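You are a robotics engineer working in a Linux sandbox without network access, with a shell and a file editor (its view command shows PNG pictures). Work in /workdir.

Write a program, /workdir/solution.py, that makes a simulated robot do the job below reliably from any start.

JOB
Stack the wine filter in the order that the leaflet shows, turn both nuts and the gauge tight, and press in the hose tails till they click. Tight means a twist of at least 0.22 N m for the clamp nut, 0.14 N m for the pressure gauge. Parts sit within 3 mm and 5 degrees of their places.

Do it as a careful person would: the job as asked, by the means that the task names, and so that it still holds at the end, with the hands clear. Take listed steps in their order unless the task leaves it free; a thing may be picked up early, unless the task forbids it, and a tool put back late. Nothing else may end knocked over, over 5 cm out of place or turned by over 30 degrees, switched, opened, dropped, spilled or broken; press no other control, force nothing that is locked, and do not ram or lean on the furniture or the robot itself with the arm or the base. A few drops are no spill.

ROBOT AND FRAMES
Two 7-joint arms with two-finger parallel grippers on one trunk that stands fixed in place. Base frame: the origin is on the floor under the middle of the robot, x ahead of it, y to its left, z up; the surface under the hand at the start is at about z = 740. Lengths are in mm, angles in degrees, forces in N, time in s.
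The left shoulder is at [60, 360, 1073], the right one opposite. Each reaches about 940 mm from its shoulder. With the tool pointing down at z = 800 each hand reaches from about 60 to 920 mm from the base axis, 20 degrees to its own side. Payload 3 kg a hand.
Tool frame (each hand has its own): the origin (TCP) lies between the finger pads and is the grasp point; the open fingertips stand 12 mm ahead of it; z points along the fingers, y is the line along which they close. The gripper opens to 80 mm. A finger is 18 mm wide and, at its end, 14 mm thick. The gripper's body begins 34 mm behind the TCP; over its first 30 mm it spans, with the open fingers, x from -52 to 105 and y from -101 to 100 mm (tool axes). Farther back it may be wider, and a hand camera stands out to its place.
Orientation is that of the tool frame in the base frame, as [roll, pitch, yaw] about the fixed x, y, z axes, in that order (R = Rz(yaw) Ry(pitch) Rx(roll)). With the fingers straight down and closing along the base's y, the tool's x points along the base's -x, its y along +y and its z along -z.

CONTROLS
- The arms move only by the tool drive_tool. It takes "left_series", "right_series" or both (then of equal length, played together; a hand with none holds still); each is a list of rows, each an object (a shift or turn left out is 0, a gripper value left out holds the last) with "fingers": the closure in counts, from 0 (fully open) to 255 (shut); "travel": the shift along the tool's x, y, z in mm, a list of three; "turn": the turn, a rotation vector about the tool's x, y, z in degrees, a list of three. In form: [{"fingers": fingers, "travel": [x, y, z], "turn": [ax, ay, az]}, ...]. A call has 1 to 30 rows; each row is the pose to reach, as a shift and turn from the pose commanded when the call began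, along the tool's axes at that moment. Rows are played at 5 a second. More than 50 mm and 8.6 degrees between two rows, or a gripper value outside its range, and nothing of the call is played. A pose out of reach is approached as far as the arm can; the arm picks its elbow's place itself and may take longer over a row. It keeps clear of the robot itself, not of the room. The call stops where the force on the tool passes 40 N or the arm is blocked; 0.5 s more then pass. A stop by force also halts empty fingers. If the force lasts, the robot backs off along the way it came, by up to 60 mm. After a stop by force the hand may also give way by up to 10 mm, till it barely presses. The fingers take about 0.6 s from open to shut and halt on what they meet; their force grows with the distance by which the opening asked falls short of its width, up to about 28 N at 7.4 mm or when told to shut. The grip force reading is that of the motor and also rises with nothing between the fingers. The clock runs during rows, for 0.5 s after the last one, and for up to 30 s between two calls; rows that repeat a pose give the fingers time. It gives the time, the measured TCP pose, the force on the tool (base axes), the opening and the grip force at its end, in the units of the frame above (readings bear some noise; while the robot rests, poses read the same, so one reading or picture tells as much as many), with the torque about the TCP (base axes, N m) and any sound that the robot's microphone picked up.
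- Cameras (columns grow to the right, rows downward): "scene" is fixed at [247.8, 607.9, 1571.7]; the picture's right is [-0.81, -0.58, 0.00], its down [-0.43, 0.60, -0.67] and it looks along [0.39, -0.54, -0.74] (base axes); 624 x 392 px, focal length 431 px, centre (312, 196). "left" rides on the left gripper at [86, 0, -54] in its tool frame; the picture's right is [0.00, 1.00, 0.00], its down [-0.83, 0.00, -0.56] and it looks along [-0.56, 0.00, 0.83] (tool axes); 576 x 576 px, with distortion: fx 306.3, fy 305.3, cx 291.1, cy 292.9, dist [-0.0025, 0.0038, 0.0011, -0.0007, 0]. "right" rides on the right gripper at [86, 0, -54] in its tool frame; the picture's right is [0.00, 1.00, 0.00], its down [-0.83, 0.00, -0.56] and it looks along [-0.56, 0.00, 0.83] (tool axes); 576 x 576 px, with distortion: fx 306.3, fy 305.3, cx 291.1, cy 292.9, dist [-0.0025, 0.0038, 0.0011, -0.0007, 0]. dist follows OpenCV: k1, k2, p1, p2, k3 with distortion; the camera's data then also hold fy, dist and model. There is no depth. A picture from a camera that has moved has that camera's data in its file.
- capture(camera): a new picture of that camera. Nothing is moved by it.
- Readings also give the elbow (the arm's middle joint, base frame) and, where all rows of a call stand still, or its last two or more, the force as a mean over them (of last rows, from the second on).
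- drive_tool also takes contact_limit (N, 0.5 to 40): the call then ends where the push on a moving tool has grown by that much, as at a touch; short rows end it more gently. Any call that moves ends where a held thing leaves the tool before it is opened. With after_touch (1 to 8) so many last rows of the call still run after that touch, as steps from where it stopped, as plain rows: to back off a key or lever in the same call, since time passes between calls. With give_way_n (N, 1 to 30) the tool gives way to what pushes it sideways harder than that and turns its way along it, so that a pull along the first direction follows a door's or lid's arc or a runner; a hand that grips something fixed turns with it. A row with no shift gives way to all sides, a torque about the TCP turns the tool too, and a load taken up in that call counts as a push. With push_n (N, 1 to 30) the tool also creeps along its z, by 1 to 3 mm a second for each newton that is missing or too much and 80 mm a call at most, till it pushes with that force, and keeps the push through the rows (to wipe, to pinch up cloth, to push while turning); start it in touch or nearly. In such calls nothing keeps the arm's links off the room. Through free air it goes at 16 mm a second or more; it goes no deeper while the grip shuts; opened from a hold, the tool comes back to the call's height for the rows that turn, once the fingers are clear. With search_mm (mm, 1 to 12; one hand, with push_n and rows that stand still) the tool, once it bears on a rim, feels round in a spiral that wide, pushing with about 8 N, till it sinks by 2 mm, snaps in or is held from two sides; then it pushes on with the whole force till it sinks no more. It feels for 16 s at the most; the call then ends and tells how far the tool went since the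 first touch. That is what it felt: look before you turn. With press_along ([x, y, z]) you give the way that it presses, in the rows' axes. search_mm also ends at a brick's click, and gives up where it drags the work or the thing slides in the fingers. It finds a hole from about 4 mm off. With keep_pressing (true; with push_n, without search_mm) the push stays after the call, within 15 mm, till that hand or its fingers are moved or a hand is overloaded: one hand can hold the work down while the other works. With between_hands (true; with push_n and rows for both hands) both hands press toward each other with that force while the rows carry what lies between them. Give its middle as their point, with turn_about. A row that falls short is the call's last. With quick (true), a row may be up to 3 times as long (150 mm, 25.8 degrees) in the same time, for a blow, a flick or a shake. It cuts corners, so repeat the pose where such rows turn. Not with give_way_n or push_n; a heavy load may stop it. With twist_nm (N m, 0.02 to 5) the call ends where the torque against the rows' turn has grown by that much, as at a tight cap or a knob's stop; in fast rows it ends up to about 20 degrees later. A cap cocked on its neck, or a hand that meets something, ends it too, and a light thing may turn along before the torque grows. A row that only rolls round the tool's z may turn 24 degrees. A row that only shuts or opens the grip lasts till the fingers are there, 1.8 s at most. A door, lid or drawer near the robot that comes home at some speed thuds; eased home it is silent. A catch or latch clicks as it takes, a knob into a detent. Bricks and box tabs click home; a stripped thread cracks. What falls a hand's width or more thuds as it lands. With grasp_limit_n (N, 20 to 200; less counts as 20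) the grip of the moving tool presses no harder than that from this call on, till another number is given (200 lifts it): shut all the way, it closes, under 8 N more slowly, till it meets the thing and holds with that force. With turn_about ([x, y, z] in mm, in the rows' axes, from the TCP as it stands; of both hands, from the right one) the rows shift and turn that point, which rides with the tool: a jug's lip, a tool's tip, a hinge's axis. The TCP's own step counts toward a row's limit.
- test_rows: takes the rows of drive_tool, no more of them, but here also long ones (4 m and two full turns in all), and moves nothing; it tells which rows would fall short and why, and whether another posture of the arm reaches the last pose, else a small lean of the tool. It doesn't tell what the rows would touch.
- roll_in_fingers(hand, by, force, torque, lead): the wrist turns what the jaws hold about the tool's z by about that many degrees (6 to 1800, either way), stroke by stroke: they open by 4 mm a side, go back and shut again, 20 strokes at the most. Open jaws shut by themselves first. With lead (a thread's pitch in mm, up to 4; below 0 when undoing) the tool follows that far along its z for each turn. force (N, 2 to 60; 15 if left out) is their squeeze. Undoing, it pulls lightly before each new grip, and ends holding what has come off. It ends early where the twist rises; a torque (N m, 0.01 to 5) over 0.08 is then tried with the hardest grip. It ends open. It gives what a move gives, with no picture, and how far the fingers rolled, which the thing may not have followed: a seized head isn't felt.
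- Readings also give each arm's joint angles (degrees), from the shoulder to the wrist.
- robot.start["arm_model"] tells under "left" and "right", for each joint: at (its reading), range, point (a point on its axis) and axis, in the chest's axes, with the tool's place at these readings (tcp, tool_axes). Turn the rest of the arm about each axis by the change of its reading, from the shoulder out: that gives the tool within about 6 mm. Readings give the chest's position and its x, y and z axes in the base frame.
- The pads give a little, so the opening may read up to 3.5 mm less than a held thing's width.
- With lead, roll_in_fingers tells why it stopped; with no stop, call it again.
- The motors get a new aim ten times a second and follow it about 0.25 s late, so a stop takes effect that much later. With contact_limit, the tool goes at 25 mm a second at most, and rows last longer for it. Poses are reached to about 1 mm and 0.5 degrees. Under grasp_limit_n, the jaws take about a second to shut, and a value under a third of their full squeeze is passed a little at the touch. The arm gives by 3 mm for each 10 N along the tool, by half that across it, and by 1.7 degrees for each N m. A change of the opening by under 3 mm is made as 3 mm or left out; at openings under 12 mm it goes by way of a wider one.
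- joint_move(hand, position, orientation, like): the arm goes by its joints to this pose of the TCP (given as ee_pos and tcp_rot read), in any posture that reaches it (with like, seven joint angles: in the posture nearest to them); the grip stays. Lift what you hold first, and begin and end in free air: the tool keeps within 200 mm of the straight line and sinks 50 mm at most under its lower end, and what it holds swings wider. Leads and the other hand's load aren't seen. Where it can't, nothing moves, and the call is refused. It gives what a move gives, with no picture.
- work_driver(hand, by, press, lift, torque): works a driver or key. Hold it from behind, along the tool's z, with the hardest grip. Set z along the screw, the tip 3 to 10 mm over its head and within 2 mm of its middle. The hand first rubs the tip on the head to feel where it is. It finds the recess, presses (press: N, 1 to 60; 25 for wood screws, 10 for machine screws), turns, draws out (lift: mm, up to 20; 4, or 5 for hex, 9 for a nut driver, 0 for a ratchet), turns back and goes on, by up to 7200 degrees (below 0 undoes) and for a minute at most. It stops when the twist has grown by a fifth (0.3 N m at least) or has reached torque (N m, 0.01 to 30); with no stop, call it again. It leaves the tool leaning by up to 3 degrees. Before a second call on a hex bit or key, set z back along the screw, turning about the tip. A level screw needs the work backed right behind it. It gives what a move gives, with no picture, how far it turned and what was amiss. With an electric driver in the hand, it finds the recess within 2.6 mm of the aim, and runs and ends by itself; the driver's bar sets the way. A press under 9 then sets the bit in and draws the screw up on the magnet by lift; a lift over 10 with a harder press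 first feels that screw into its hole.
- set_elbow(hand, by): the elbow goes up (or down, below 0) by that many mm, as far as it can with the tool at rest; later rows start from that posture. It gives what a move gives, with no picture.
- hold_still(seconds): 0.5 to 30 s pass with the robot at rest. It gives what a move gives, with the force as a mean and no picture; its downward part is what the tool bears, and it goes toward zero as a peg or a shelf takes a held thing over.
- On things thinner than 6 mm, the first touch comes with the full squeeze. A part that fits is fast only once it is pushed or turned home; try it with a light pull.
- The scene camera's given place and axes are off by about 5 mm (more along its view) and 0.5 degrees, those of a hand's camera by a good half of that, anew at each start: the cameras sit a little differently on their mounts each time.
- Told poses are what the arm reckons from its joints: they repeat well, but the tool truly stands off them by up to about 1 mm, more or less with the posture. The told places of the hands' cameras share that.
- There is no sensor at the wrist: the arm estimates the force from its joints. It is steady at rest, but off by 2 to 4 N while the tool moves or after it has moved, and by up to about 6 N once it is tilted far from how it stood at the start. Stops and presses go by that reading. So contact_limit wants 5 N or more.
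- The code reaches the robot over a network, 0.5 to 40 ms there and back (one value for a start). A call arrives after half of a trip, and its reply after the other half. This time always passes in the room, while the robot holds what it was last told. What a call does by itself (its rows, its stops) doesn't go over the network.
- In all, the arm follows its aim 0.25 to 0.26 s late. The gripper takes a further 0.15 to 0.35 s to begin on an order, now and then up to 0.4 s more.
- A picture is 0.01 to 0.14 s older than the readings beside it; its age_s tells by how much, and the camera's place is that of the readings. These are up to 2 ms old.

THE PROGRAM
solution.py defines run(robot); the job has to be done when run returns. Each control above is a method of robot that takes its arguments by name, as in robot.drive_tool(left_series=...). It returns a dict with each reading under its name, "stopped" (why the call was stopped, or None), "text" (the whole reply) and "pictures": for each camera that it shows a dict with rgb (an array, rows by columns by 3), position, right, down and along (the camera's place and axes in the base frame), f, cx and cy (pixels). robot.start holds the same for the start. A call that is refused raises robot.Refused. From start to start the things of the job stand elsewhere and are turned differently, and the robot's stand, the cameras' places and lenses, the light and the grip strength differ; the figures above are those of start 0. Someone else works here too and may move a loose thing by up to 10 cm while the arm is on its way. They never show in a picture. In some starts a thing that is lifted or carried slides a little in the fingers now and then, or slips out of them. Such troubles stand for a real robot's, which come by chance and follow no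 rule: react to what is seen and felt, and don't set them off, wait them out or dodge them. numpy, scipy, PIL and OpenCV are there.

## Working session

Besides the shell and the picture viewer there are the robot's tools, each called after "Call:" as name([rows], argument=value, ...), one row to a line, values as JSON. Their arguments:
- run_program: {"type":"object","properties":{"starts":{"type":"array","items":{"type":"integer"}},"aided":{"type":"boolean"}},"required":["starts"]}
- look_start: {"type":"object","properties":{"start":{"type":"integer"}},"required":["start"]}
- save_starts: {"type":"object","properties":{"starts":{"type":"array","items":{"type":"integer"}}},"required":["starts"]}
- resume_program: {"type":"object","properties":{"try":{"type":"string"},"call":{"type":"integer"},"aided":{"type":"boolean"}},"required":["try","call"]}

Start 0 reads:
time: 0.0
left_ee_pos: [589.5, -35.4, 1041.4]
left_tcp_rot: [180.0, 0.0, 180.0]
left_contact_force: [0.0, 0.0, 0.0]
left_torque: [0.0, 0.0, 0.0]
left_gripper_width: 80.0
left_finger_force: 0.1
left_joint angles: [30.0, 21.2, 7.9, 94.3, -3.2, 64.7, 38.7]
left_elbow: [220.0, 254.9, 1338.1]
right_ee_pos: [516.0, -427.2, 1078.5]
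right_tcp_rot: [-180.0, 0.1, 180.0]
right_contact_force: [0.0, 0.0, 0.0]
right_torque: [0.0, 0.0, 0.0]
right_gripper_width: 80.0
right_finger_force: 0.0
right_joint angles: [-8.4, -15.2, 0.0, 134.2, 0.0, 60.9, -8.4]
right_elbow: [56.9, -359.9, 1399.9]
chest position: [0.0, 0.1, 1073.2]
chest axes: [[1.0, 0.0, 0.0], [0.0, 1.0, 0.0], [0.0, 0.0, 1.0]]
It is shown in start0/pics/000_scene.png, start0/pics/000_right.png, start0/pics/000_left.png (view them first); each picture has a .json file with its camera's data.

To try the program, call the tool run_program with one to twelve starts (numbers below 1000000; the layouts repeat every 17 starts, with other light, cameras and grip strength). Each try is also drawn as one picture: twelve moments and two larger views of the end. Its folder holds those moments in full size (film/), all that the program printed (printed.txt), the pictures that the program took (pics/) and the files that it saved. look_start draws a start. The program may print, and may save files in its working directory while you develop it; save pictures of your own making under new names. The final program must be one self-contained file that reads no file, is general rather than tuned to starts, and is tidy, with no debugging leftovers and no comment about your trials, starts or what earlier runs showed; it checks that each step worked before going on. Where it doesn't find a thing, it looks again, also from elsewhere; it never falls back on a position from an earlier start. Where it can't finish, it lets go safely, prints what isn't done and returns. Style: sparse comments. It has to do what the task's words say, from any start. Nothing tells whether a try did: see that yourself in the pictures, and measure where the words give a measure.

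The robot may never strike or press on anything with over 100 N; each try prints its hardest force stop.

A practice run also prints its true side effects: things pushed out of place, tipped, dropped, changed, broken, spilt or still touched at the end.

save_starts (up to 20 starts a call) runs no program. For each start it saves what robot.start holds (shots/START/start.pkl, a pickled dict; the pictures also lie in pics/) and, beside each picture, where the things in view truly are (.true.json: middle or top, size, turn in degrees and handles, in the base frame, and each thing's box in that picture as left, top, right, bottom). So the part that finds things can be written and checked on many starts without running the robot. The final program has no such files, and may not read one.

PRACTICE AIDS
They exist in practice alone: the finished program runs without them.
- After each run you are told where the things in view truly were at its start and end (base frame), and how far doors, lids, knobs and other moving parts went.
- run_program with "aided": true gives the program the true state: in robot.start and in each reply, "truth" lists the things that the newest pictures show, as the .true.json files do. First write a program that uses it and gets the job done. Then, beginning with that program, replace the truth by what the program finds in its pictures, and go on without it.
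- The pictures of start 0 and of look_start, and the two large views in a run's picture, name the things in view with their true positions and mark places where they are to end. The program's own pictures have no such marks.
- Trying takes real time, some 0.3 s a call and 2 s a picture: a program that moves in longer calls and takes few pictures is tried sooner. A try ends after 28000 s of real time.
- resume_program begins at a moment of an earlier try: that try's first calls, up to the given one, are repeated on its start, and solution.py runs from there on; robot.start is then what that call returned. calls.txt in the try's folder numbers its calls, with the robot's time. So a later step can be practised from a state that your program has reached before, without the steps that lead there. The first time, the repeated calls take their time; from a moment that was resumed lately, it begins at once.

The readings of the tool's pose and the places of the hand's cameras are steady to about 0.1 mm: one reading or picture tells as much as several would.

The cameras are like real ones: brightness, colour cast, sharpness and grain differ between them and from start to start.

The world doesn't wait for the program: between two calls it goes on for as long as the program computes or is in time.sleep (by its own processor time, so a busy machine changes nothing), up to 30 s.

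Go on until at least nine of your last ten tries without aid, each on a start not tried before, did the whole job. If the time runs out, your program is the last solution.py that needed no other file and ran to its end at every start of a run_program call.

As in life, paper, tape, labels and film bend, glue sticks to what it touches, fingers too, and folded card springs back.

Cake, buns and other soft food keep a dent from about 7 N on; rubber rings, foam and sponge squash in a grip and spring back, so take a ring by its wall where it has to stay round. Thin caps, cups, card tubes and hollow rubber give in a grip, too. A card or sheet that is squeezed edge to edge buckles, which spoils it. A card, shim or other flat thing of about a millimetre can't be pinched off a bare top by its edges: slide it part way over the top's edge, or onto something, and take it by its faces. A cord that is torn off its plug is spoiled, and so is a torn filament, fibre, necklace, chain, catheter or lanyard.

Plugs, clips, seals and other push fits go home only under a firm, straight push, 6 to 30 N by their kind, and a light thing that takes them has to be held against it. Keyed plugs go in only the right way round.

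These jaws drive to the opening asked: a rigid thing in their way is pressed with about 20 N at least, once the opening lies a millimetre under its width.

```bash
cd /workdir; ls -laR . | head -50; nproc; free -g; python3 --version; pip list 2>/dev/null
```

```text
.:
total 16
drwxr-xr-x  4 agent agent 4096 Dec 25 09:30 .
drwxr-xr-x 22 root  root  4096 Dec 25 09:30 ..
drwxr-xr-x  2 agent agent 4096 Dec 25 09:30 pics
drwxr-xr-x  3 agent agent 4096 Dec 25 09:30 start0

./pics:
total 8
drwxr-xr-x 2 agent agent 4096 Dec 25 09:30 .
drwxr-xr-x 4 agent agent 4096 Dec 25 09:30 ..

./start0:
total 12
drwxr-xr-x 3 agent agent 4096 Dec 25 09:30 .
drwxr-xr-x 4 agent agent 4096 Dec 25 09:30 ..
drwxr-xr-x 2 agent agent 4096 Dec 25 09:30 pics

./start0/pics:
total 1248
drwxr-xr-x 2 agent agent   4096 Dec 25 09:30 .
drwxr-xr-x 3 agent agent   4096 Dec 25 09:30 ..
-rw-r--r-- 1 agent agent    274 Jan  1  1970 000_left.json
-rw-r--r-- 1 agent agent 397493 Jan  1  1970 000_left.png
-rw-r--r-- 1 agent agent    274 Jan  1  1970 000_right.json
-rw-r--r-- 1 agent agent 485243 Jan  1  1970 000_right.png
-rw-r--r-- 1 agent agent    195 Jan  1  1970 000_scene.json
-rw-r--r-- 1 agent agent 368546 Jan  1  1970 000_scene.png
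2
               total        used        free      shared  buff/cache   available
Mem:               3           0           3           0           0           3
Swap:              0           0           0
Python 3.13.15
```

View /workdir/start0/pics/000_scene.png

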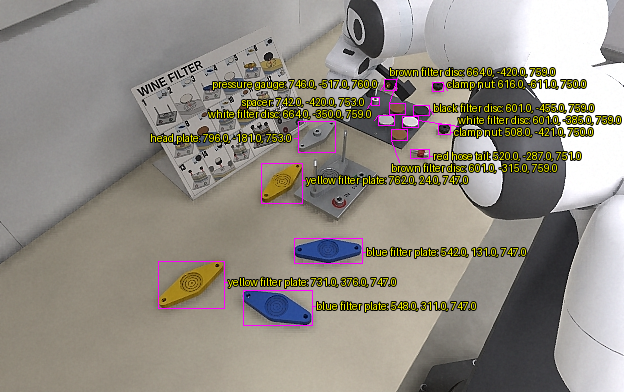

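View /workdir/start0/pics/000_right.png

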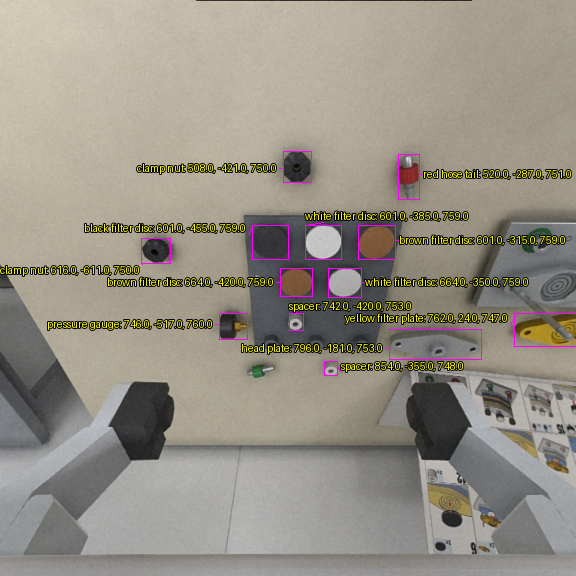

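View /workdir/start0/pics/000_left.png

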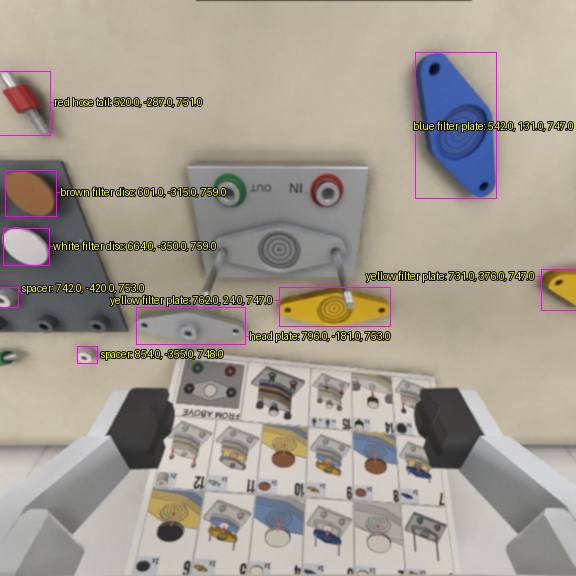

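Call:
save_starts(starts=[0,1,2,3,4,5,6,7,8,9,10,11,12,13,14,15,16])

```text
shots/0: start.pkl, pics/000_scene.true.json, pics/000_right.true.json, pics/000_left.true.json
shots/1: start.pkl, pics/000_scene.true.json, pics/000_right.true.json, pics/000_left.true.json
shots/2: start.pkl, pics/000_scene.true.json, pics/000_right.true.json, pics/000_left.true.json
shots/3: start.pkl, pics/000_scene.true.json, pics/000_right.true.json, pics/000_left.true.json
shots/4: start.pkl, pics/000_scene.true.json, pics/000_right.true.json, pics/000_left.true.json
shots/5: start.pkl, pics/000_scene.true.json, pics/000_right.true.json, pics/000_left.true.json
shots/6: start.pkl, pics/000_scene.true.json, pics/000_right.true.json, pics/000_left.true.json
shots/7: start.pkl, pics/000_scene.true.json, pics/000_right.true.json, pics/000_left.true.json
shots/8: start.pkl, pics/000_scene.true.json, pics/000_right.true.json, pics/000_left.true.json
shots/9: start.pkl, pics/000_scene.true.json, pics/000_right.true.json, pics/000_left.true.json
shots/10: start.pkl, pics/000_scene.true.json, pics/000_right.true.json, pics/000_left.true.json
shots/11: start.pkl, pics/000_scene.true.json, pics/000_right.true.json, pics/000_left.true.json
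shots/12: start.pkl, pics/000_scene.true.json, pics/000_right.true.json, pics/000_left.true.json
shots/13: start.pkl, pics/000_scene.true.json, pics/000_right.true.json, pics/000_left.true.json
shots/14: start.pkl, pics/000_scene.true.json, pics/000_right.true.json, pics/000_left.true.json
shots/15: start.pkl, pics/000_scene.true.json, pics/000_right.true.json, pics/000_left.true.json
shots/16: start.pkl, pics/000_scene.true.json, pics/000_right.true.json, pics/000_left.true.json
```

```bash
cd /workdir; cat start0/pics/*.json; python3 -c "
import numpy, scipy, cv2, PIL; print(numpy.__version__, scipy.__version__, cv2.__version__, PIL.__version__)
try:
    import matplotlib; print('mpl')
except Exception as e: print(e)
"; which gcc g++ cc
```

```text
{"position": [505.8, -35.3, 1095.3], "right": [-0.0006, 1.0, -0.0008], "down": [0.8276, 0.0009, 0.5612], "along": [0.5612, -0.0003, -0.8276], "f": 306.3, "cx": 291.1, "cy": 292.9, "fy": 305.3, "dist": [-0.0025, 0.0038, 0.0011, -0.0007, 0], "model": "radial", "age_s": 0.032}{"position": [430.0, -426.1, 1131.8], "right": [-0.001, 1.0, -0.0011], "down": [0.8269, 0.0015, 0.5623], "along": [0.5623, -0.0003, -0.8269], "f": 306.3, "cx": 291.1, "cy": 292.9, "fy": 305.3, "dist": [-0.0025, 0.0038, 0.0011, -0.0007, 0], "model": "radial", "age_s": 0.032}{"position": [247.8, 607.9, 1571.7], "right": [-0.8111, -0.585, 0.0], "down": [-0.4347, 0.6027, -0.6692], "along": [0.3914, -0.5427, -0.7431], "f": 431.2, "cx": 312.0, "cy": 196.0, "age_s": 0.04}2.3.5 1.16.1 4.12.0 12.3.0
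No module named 'matplotlib'which: no gcc in (/usr/local/sbin:/usr/local/bin:/usr/sbin:/usr/bin:/sbin:/bin)
which: no g++ in (/usr/local/sbin:/usr/local/bin:/usr/sbin:/usr/bin:/sbin:/bin)
which: no cc in (/usr/local/sbin:/usr/local/bin:/usr/sbin:/usr/bin:/sbin:/bin)
```

```bash
cd /workdir; ls shots/0 shots/0/pics; cat shots/0/pics/000_scene.true.json; echo; cat shots/0/pics/000_left.true.json; echo; cat shots/0/pics/000_right.true.json; python3 -c "
import pickle
d=pickle.load(open('shots/0/start.pkl','rb'))
for k,v in d.items():
    if k=='pictures':
        for c,p in v.items(): print(c,{a:(b if a!='rgb' else b.shape) for a,b in p.items()})
    else: print(k,':',v)
"
```

```text
shots/0:
pics
start.pkl

shots/0/pics:
000_left.json
000_left.png
000_left.true.json
000_right.json
000_right.png
000_right.true.json
000_scene.json
000_scene.png
000_scene.true.json
{"time_s": 0.0, "things": [{"name": "white filter disc", "centre": [601.0, -385.0, 759.0], "size": [47.0, 47.0, 4.0], "yaw": -90.0, "tilt": 0, "foot_top_z": [757.0, 762.0], "box": [402, 116, 418, 127]}, {"name": "blue filter plate", "centre": [548.0, 311.0, 747.0], "size": [154.0, 58.0, 15.0], "yaw": 15.0, "tilt": 0, "foot_top_z": [740.0, 755.0], "box": [243, 290, 312, 325]}, {"name": "white filter disc", "centre": [664.0, -350.0, 759.0], "size": [47.0, 47.0, 4.0], "yaw": -90.0, "tilt": 0, "foot_top_z": [757.0, 762.0], "box": [378, 115, 394, 125]}, {"name": "yellow filter plate", "centre": [762.0, 24.0, 747.0], "size": [154.0, 58.0, 15.0], "yaw": -90.0, "tilt": 0, "foot_top_z": [740.0, 755.0], "box": [261, 163, 302, 203]}, {"name": "black filter disc", "centre": [601.0, -455.0, 759.0], "size": [47.0, 47.0, 4.0], "yaw": -90.0, "tilt": 0, "foot_top_z": [757.0, 762.0], "box": [413, 105, 429, 115]}, {"name": "blue filter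 plate", "centre": [542.0, 131.0, 747.0], "size": [154.0, 58.0, 15.0], "yaw": 38.0, "tilt": 0, "foot_top_z": [740.0, 755.0], "box": [294, 238, 362, 263]}, {"name": "brown filter disc", "centre": [601.0, -315.0, 759.0], "size": [47.0, 47.0, 4.0], "yaw": -90.0, "tilt": 0, "foot_top_z": [757.0, 762.0], "box": [391, 129, 407, 140]}, {"name": "yellow filter plate", "centre": [731.0, 376.0, 747.0], "size": [154.0, 58.0, 15.0], "yaw": -104.0, "tilt": 0, "foot_top_z": [740.0, 755.0], "box": [158, 261, 224, 308]}, {"name": "brown filter disc", "centre": [664.0, -420.0, 759.0], "size": [47.0, 47.0, 4.0], "yaw": -90.0, "tilt": 0, "foot_top_z": [757.0, 762.0], "box": [389, 103, 405, 114]}, {"name": "head plate", "centre": [796.0, -181.0, 753.0], "size": [154.0, 58.0, 26.0], "yaw": -95.0, "tilt": 0, "foot_top_z": [740.0, 766.0], "box": [298, 121, 335, 152]}, {"name": "spacer", "centre": [742.0, -420.0, 753.0], "size": [22.0, 22.0, 16.0], "yaw": -162.0, "tilt": 0, "foot_top_z": [745.0, 761.0], "box": [371, 97, 379, 105]}, {"name": "spacer", "centre": [854.0, -355.0, 748.0], "size": [22.0, 22.0, 16.0], "yaw": 146.0, "tilt": 0, "foot_top_z": [740.0, 756.0]}, {"name": "clamp nut", "centre": [616.0, -611.0, 750.0], "size": [34.0, 34.0, 20.0], "yaw": 69.0, "tilt": 0, "foot_top_z": [740.0, 760.0], "box": [432, 82, 443, 91]}, {"name": "clamp nut", "centre": [508.0, -421.0, 750.0], "size": [34.0, 34.0, 20.0], "yaw": -66.0, "tilt": 0, "foot_top_z": [740.0, 760.0], "box": [438, 124, 450, 134]}, {"name": "pressure gauge", "centre": [746.0, -517.0, 760.0], "size": [40.0, 40.0, 39.0], "yaw": 180.0, "tilt": 90, "foot_top_z": [736.0, 784.0], "box": [384, 79, 396, 90]}, {"name": "red hose tail", "centre": [520.0, -287.0, 751.0], "size": [22.0, 22.0, 50.0], "yaw": 16.0, "tilt": 90, "foot_top_z": [740.0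, 762.0], "box": [410, 149, 429, 158]}]}
{"time_s": 0.0, "things": [{"name": "white filter disc", "centre": [601.0, -385.0, 759.0], "size": [47.0, 47.0, 4.0], "yaw": -90.0, "tilt": 0, "foot_top_z": [757.0, 762.0]}, {"name": "blue filter plate", "centre": [548.0, 311.0, 747.0], "size": [154.0, 58.0, 15.0], "yaw": 15.0, "tilt": 0, "foot_top_z": [740.0, 755.0]}, {"name": "white filter disc", "centre": [664.0, -350.0, 759.0], "size": [47.0, 47.0, 4.0], "yaw": -90.0, "tilt": 0, "foot_top_z": [757.0, 762.0], "box": [3, 228, 49, 265]}, {"name": "yellow filter plate", "centre": [762.0, 24.0, 747.0], "size": [154.0, 58.0, 15.0], "yaw": -90.0, "tilt": 0, "foot_top_z": [740.0, 755.0], "box": [279, 287, 390, 326]}, {"name": "black filter disc", "centre": [601.0, -455.0, 759.0], "size": [47.0, 47.0, 4.0], "yaw": -90.0, "tilt": 0, "foot_top_z": [757.0, 762.0]}, {"name": "blue filter plate", "centre": [542.0, 131.0, 747.0], "size": [154.0, 58.0, 15.0], "yaw": 38.0, "tilt": 0, "foot_top_z": [740.0, 755.0], "box": [415, 52, 496, 198]}, {"name": "brown filter disc", "centre": [601.0, -315.0, 759.0], "size": [47.0, 47.0, 4.0], "yaw": -90.0, "tilt": 0, "foot_top_z": [757.0, 762.0], "box": [5, 170, 56, 216]}, {"name": "yellow filter plate", "centre": [731.0, 376.0, 747.0], "size": [154.0, 58.0, 15.0], "yaw": -104.0, "tilt": 0, "foot_top_z": [740.0, 755.0], "box": [541, 269, 585, 310]}, {"name": "brown filter disc", "centre": [664.0, -420.0, 759.0], "size": [47.0, 47.0, 4.0], "yaw": -90.0, "tilt": 0, "foot_top_z": [757.0, 762.0]}, {"name": "head plate", "centre": [796.0, -181.0, 753.0], "size": [154.0, 58.0, 26.0], "yaw": -95.0, "tilt": 0, "foot_top_z": [740.0, 766.0], "box": [136, 307, 245, 344]}, {"name": "spacer", "centre": [742.0, -420.0, 753.0], "size": [22.0, 22.0, 16.0], "yaw": -162.0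, "tilt": 0, "foot_top_z": [745.0, 761.0], "box": [-4, 287, 18, 307]}, {"name": "spacer", "centre": [854.0, -355.0, 748.0], "size": [22.0, 22.0, 16.0], "yaw": 146.0, "tilt": 0, "foot_top_z": [740.0, 756.0], "box": [77, 346, 97, 363]}, {"name": "clamp nut", "centre": [616.0, -611.0, 750.0], "size": [34.0, 34.0, 20.0], "yaw": 69.0, "tilt": 0, "foot_top_z": [740.0, 760.0]}, {"name": "clamp nut", "centre": [508.0, -421.0, 750.0], "size": [34.0, 34.0, 20.0], "yaw": -66.0, "tilt": 0, "foot_top_z": [740.0, 760.0]}, {"name": "pressure gauge", "centre": [746.0, -517.0, 760.0], "size": [40.0, 40.0, 39.0], "yaw": 180.0, "tilt": 90, "foot_top_z": [736.0, 784.0]}, {"name": "red hose tail", "centre": [520.0, -287.0, 751.0], "size": [22.0, 22.0, 50.0], "yaw": 16.0, "tilt": 90, "foot_top_z": [740.0, 762.0], "box": [-1, 71, 50, 135]}]}
{"time_s": 0.0, "things": [{"name": "white filter disc", "centre": [601.0, -385.0, 759.0], "size": [47.0, 47.0, 4.0], "yaw": -90.0, "tilt": 0, "foot_top_z": [757.0, 762.0], "box": [305, 225, 341, 259]}, {"name": "blue filter plate", "centre": [548.0, 311.0, 747.0], "size": [154.0, 58.0, 15.0], "yaw": 15.0, "tilt": 0, "foot_top_z": [740.0, 755.0]}, {"name": "white filter disc", "centre": [664.0, -350.0, 759.0], "size": [47.0, 47.0, 4.0], "yaw": -90.0, "tilt": 0, "foot_top_z": [757.0, 762.0], "box": [328, 268, 361, 297]}, {"name": "yellow filter plate", "centre": [762.0, 24.0, 747.0], "size": [154.0, 58.0, 15.0], "yaw": -90.0, "tilt": 0, "foot_top_z": [740.0, 755.0], "box": [514, 313, 585, 346]}, {"name": "black filter disc", "centre": [601.0, -455.0, 759.0], "size": [47.0, 47.0, 4.0], "yaw": -90.0, "tilt": 0, "foot_top_z": [757.0, 762.0], "box": [252, 225, 288, 259]}, {"name": "blue filter plate", "centre": [542.0, 131.0, 747.0], "size": [154.0, 58.0, 15.0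], "yaw": 38.0, "tilt": 0, "foot_top_z": [740.0, 755.0]}, {"name": "brown filter disc", "centre": [601.0, -315.0, 759.0], "size": [47.0, 47.0, 4.0], "yaw": -90.0, "tilt": 0, "foot_top_z": [757.0, 762.0], "box": [358, 225, 395, 259]}, {"name": "yellow filter plate", "centre": [731.0, 376.0, 747.0], "size": [154.0, 58.0, 15.0], "yaw": -104.0, "tilt": 0, "foot_top_z": [740.0, 755.0]}, {"name": "brown filter disc", "centre": [664.0, -420.0, 759.0], "size": [47.0, 47.0, 4.0], "yaw": -90.0, "tilt": 0, "foot_top_z": [757.0, 762.0], "box": [280, 268, 312, 296]}, {"name": "head plate", "centre": [796.0, -181.0, 753.0], "size": [154.0, 58.0, 26.0], "yaw": -95.0, "tilt": 0, "foot_top_z": [740.0, 766.0], "box": [389, 329, 481, 359]}, {"name": "spacer", "centre": [742.0, -420.0, 753.0], "size": [22.0, 22.0, 16.0], "yaw": -162.0, "tilt": 0, "foot_top_z": [745.0, 761.0], "box": [289, 313, 303, 330]}, {"name": "spacer", "centre": [854.0, -355.0, 748.0], "size": [22.0, 22.0, 16.0], "yaw": 146.0, "tilt": 0, "foot_top_z": [740.0, 756.0], "box": [324, 361, 337, 375]}, {"name": "clamp nut", "centre": [616.0, -611.0, 750.0], "size": [34.0, 34.0, 20.0], "yaw": 69.0, "tilt": 0, "foot_top_z": [740.0, 760.0], "box": [141, 238, 170, 263]}, {"name": "clamp nut", "centre": [508.0, -421.0, 750.0], "size": [34.0, 34.0, 20.0], "yaw": -66.0, "tilt": 0, "foot_top_z": [740.0, 760.0], "box": [283, 151, 311, 182]}, {"name": "pressure gauge", "centre": [746.0, -517.0, 760.0], "size": [40.0, 40.0, 39.0], "yaw": 180.0, "tilt": 90, "foot_top_z": [736.0, 784.0], "box": [219, 313, 247, 339]}, {"name": "red hose tail", "centre": [520.0, -287.0, 751.0], "size": [22.0, 22.0, 50.0], "yaw": 16.0, "tilt": 90, "foot_top_z": [740.0, 762.0], "box": [398, 154, 419, 199]}]}stopped : None
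text : time: 0.0
left_ee_pos: [589.5, -35.4, 1041.4]
left_tcp_rot: [180.0, 0.0, 180.0]
left_contact_force: [0.0, 0.0, 0.0]
left_torque: [0.0, 0.0, 0.0]
left_gripper_width: 80.0
left_finger_force: 0.1
left_joint angles: [30.0, 21.2, 7.9, 94.3, -3.2, 64.7, 38.7]
left_elbow: [220.0, 254.9, 1338.1]
right_ee_pos: [516.0, -427.2, 1078.5]
right_tcp_rot: [-180.0, 0.1, 180.0]
right_contact_force: [0.0, 0.0, 0.0]
right_torque: [0.0, 0.0, 0.0]
right_gripper_width: 80.0
right_finger_force: 0.0
right_joint angles: [-8.4, -15.2, 0.0, 134.2, 0.0, 60.9, -8.4]
right_elbow: [56.9, -359.9, 1399.9]
chest position: [0.0, 0.1, 1073.2]
chest axes: [[1.0, 0.0, 0.0], [0.0, 1.0, 0.0], [0.0, 0.0, 1.0]]
time : 0.0
left_ee_pos : [589.5, -35.4, 1041.4]
left_tcp_rot : [180.0, 0.0, 180.0]
left_contact_force : [0.0, 0.0, 0.0]
left_torque : [0.0, 0.0, 0.0]
left_gripper_width : 80.0
left_finger_force : 0.1
left_joint angles : [30.0, 21.2, 7.9, 94.3, -3.2, 64.7, 38.7]
left_elbow : [220.0, 254.9, 1338.1]
right_ee_pos : [516.0, -427.2, 1078.5]
right_tcp_rot : [-180.0, 0.1, 180.0]
right_contact_force : [0.0, 0.0, 0.0]
right_torque : [0.0, 0.0, 0.0]
right_gripper_width : 80.0
right_finger_force : 0.0
right_joint angles : [-8.4, -15.2, 0.0, 134.2, 0.0, 60.9, -8.4]
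right_elbow : [56.9, -359.9, 1399.9]
chest position : [0.0, 0.1, 1073.2]
chest axes : [[1.0, 0.0, 0.0], [0.0, 1.0, 0.0], [0.0, 0.0, 1.0]]
scene {'position': array([ 247.8,  607.9, 1571.7]), 'right': array([-0.8111, -0.585 ,  0.    ]), 'down': array([-0.4347,  0.6027, -0.6692]), 'along': array([ 0.3914, -0.5427, -0.7431]), 'f': 431.2, 'cx': 312.0, 'cy': 196.0, 'age_s': 0.04, 'rgb': (392, 624, 3)}
right {'position': array([ 430. , -426.1, 1131.8]), 'right': array([-0.001 ,  1.    , -0.0011]), 'down': array([0.8269, 0.0015, 0.5623]), 'along': array([ 5.623e-01, -3.000e-04, -8.269e-01]), 'f': 306.3, 'cx': 291.1, 'cy': 292.9, 'fy': 305.3, 'dist': array([-0.0025,  0.0038,  0.0011, -0.0007,  0.    ]), 'model': 'radial', 'age_s': 0.032, 'rgb': (576, 576, 3)}
left {'position': array([ 505.8,  -35.3, 1095.3]), 'right': array([-6.e-04,  1.e+00, -8.e-04]), 'down': array([0.8276, 0.0009, 0.5612]), 'along': array([ 5.612e-01, -3.000e-04, -8.276e-01]), 'f': 306.3, 'cx': 291.1, 'cy': 292.9, 'fy': 305.3, 'dist': array([-0.0025,  0.0038,  0.0011, -0.0007,  0.    ]), 'model': 'radial', 'age_s': 0.032, 'rgb': (576, 576, 3)}
arm_model : {'left': {'at': [29.97, 21.25, 7.89, 94.27, -3.15, 64.69, 38.7], 'range': [[-164.0, 164.0], [-99.0, 99.0], [-164.0, 164.0], [6.0, 174.0], [-164.0, 164.0], [-33.0, 179.0], [-209.0, 119.0]], 'point': [[60.0, 360.0, 0.0], [60.0, 360.0, 0.0], [159.2, 302.8, 294.5], [219.5, 254.9, 264.9], [520.9, 19.5, 175.3], [520.9, 19.5, 175.3], [589.6, -35.5, 68.3]], 'axis': [[0.0, 0.0, -1.0], [0.4995, 0.8663, 0.0], [-0.314, 0.181, -0.932], [0.6056, 0.7942, -0.0498], [-0.7058, 0.565, 0.4274], [0.6249, 0.7807, -0.0001], [0.0, 0.0001, 1.0]], 'slides': [False, False, False, False, False, False, False], 'tcp': [589.6, -35.5, -31.7], 'tool_axes': [[-1.0, -0.0004, 0.0], [-0.0004, 1.0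, -0.0001], [0.0, -0.0001, -1.0]]}, 'right': {'at': [-8.36, -15.16, -0.03, 134.2, -0.01, 60.88, -8.42], 'range': [[-164.0, 164.0], [-99.0, 99.0], [-164.0, 164.0], [6.0, 174.0], [-164.0, 164.0], [-33.0, 179.0], [-209.0, 119.0]], 'point': [[60.0, -360.0, 0.0], [60.0, -360.0, 0.0], [-21.7, -348.0, 305.0], [57.0, -359.6, 326.6], [428.8, -414.4, 212.3], [428.8, -414.4, 212.3], [516.0, -427.3, 105.4]], 'axis': [[0.0, 0.0, 1.0], [0.1455, 0.9894, 0.0], [-0.2587, 0.038, 0.9652], [0.1459, 0.9893, 0.0001], [0.8649, -0.1275, -0.4854], [0.1458, 0.9893, -0.0001], [0.0014, -0.0003, -1.0]], 'slides': [False, False, False, False, False, False, False], 'tcp': [516.1, -427.3, 5.4], 'tool_axes': [[-1.0, -0.0006, -0.0014], [-0.0006, 1.0, -0.0003], [0.0014, -0.0003, -1.0]]}}
```

```bash
cd /workdir; mkdir -p dev view; cat > dev/mont.py <<'E'
import sys, pickle, numpy as np, cv2
from PIL import Image
def mont(ims, cols, scale=1.0):
    ims=[cv2.resize(i,None,fx=scale,fy=scale,interpolation=cv2.INTER_AREA if scale<1 else cv2.INTER_CUBIC) for i in ims]
    h=max(i.shape[0] for i in ims); w=max(i.shape[1] for i in ims)
    rows=(len(ims)+cols-1)//cols
    out=np.zeros((rows*h,cols*w,3),np.uint8)
    for k,i in enumerate(ims):
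        out[k//cols*h:k//cols*h+i.shape[0],k%cols*w:k%cols*w+i.shape[1]]=i
    return out
def save(a,p): Image.fromarray(a).save(p)
E
python3 - <<'E'
import sys; sys.path.insert(0,'dev')
from mont import *
S=[pickle.load(open(f'shots/{i}/start.pkl','rb')) for i in range(17)]
save(mont([s['pictures']['scene']['rgb'] for s in S[:9]],3),'view/sc0.png')
save(mont([s['pictures']['scene']['rgb'] for s in S[9:]],3),'view/sc1.png')
for i,s in enumerate(S): print(i,s['left_ee_pos'],s['left_tcp_rot'],s['right_ee_pos'],s['right_tcp_rot'],s['chest position'],s['pictures']['scene']['position'],s['pictures']['left']['f'],s['pictures']['left']['rgb'].shape,s['pictures']['scene']['rgb'].shape)
E
```

```text
0 [589.5, -35.4, 1041.4] [180.0, 0.0, 180.0] [516.0, -427.2, 1078.5] [-180.0, 0.1, 180.0] [0.0, 0.1, 1073.2] [ 247.8  607.9 1571.7] 306.3 (576, 576, 3) (392, 624, 3)
1 [478.3, 264.2, 1053.0] [179.9, 0.0, 179.9] [539.4, -166.2, 1005.9] [-180.0, -0.1, 180.0] [-0.1, -0.1, 1073.1] [  -8.6 1297.3 1999. ] 306.3 (576, 576, 3) (392, 624, 3)
2 [589.3, 216.6, 1029.5] [-180.0, 0.0, 179.9] [592.5, -231.9, 1061.1] [180.0, 0.0, 180.0] [0.0, -0.0, 1072.9] [  -2.7 1135.8 1700.6] 306.3 (576, 576, 3) (392, 624, 3)
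3 [556.5, 116.8, 1071.0] [-180.0, 0.0, -179.9] [484.4, -266.0, 996.1] [180.0, 0.0, 179.9] [-0.1, 0.2, 1073.2] [ 337.1 1164.7 1832. ] 306.3 (576, 576, 3) (392, 624, 3)
4 [482.0, 56.5, 1043.4] [180.0, 0.0, 180.0] [444.9, -318.6, 1061.9] [180.0, 0.0, -180.0] [0.0, -0.1, 1073.2] [ 404.  -643.9 1709.5] 306.3 (576, 576, 3) (392, 624, 3)
5 [626.1, 180.1, 1044.7] [180.0, 0.0, -180.0] [591.9, -352.1, 1078.8] [-179.9, 0.0, -179.8] [-0.2, -0.1, 1073.0] [ 214.1 1122.6 1869.8] 306.3 (576, 576, 3) (392, 624, 3)
6 [518.3, 91.4, 1018.7] [180.0, 0.0, -180.0] [513.1, -338.2, 1010.5] [-180.0, -0.1, -180.0] [-0.1, -0.1, 1072.9] [  199.7 -1326.1  1158.5] 306.3 (576, 576, 3) (392, 624, 3)
7 [480.9, 67.9, 1008.8] [-180.0, 0.1, 180.0] [506.3, -445.8, 1042.8] [-180.0, 0.0, -180.0] [0.2, 0.1, 1072.9] [ 342.8  817.8 1280.5] 306.3 (576, 576, 3) (392, 624, 3)
8 [488.9, 157.3, 1029.2] [-180.0, 0.0, 180.0] [613.0, -208.6, 1080.6] [180.0, 0.0, -180.0] [-0.0, 0.0, 1073.1] [   3.5  846.1 1619.6] 306.3 (576, 576, 3) (392, 624, 3)
9 [479.6, 71.8, 995.1] [180.0, 0.0, -180.0] [523.9, -293.7, 1010.2] [-180.0, 0.0, -180.0] [-0.1, 0.1, 1073.0] [ 132.6 -822.8 1919.3] 306.3 (576, 576, 3) (392, 624, 3)
10 [610.2, 118.2, 1048.8] [180.0, 0.0, -180.0] [485.9, -338.3, 1074.6] [-179.9, -0.1, 180.0] [0.0, -0.0, 1073.0] [-247.  -905.3 2308.5] 306.3 (576, 576, 3) (392, 624, 3)
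11 [496.8, 205.9, 1041.8] [-180.0, 0.0, -179.9] [504.3, -216.0, 1006.9] [180.0, 0.0, 180.0] [-0.1, 0.1, 1072.9] [  17.9  855.6 1640.7] 306.3 (576, 576, 3) (392, 624, 3)
12 [536.4, 155.0, 988.4] [180.0, 0.0, -180.0] [554.0, -308.1, 1077.9] [180.0, 0.0, 180.0] [0.2, 0.1, 1072.9] [ -71.9 1056.7 1726.3] 306.3 (576, 576, 3) (392, 624, 3)
13 [591.9, 179.6, 1052.7] [-180.0, 0.0, -180.0] [606.4, -323.7, 1053.7] [180.0, 0.0, -180.0] [-0.0, 0.1, 1073.0] [ 127.6 -680.2 1507.6] 306.3 (576, 576, 3) (392, 624, 3)
14 [581.2, 279.9, 1077.8] [179.9, 0.0, -180.0] [545.3, -121.5, 997.8] [-179.9, -0.1, -180.0] [-0.1, -0.1, 1073.0] [ 258.4  229.9 2004.9] 306.3 (576, 576, 3) (392, 624, 3)
15 [509.9, 238.8, 1087.5] [-180.0, -0.1, -179.9] [504.6, -222.0, 992.9] [-180.0, 0.0, 180.0] [-0.0, -0.0, 1073.0] [ 108.4  870.6 1644.7] 306.3 (576, 576, 3) (392, 624, 3)
16 [407.3, 54.8, 1079.1] [-180.0, 0.0, -180.0] [471.0, -334.1, 1057.0] [180.0, 0.0, -180.0] [0.1, 0.2, 1072.9] [ 200.7  695.2 1591. ] 306.3 (576, 576, 3) (392, 624, 3)
```

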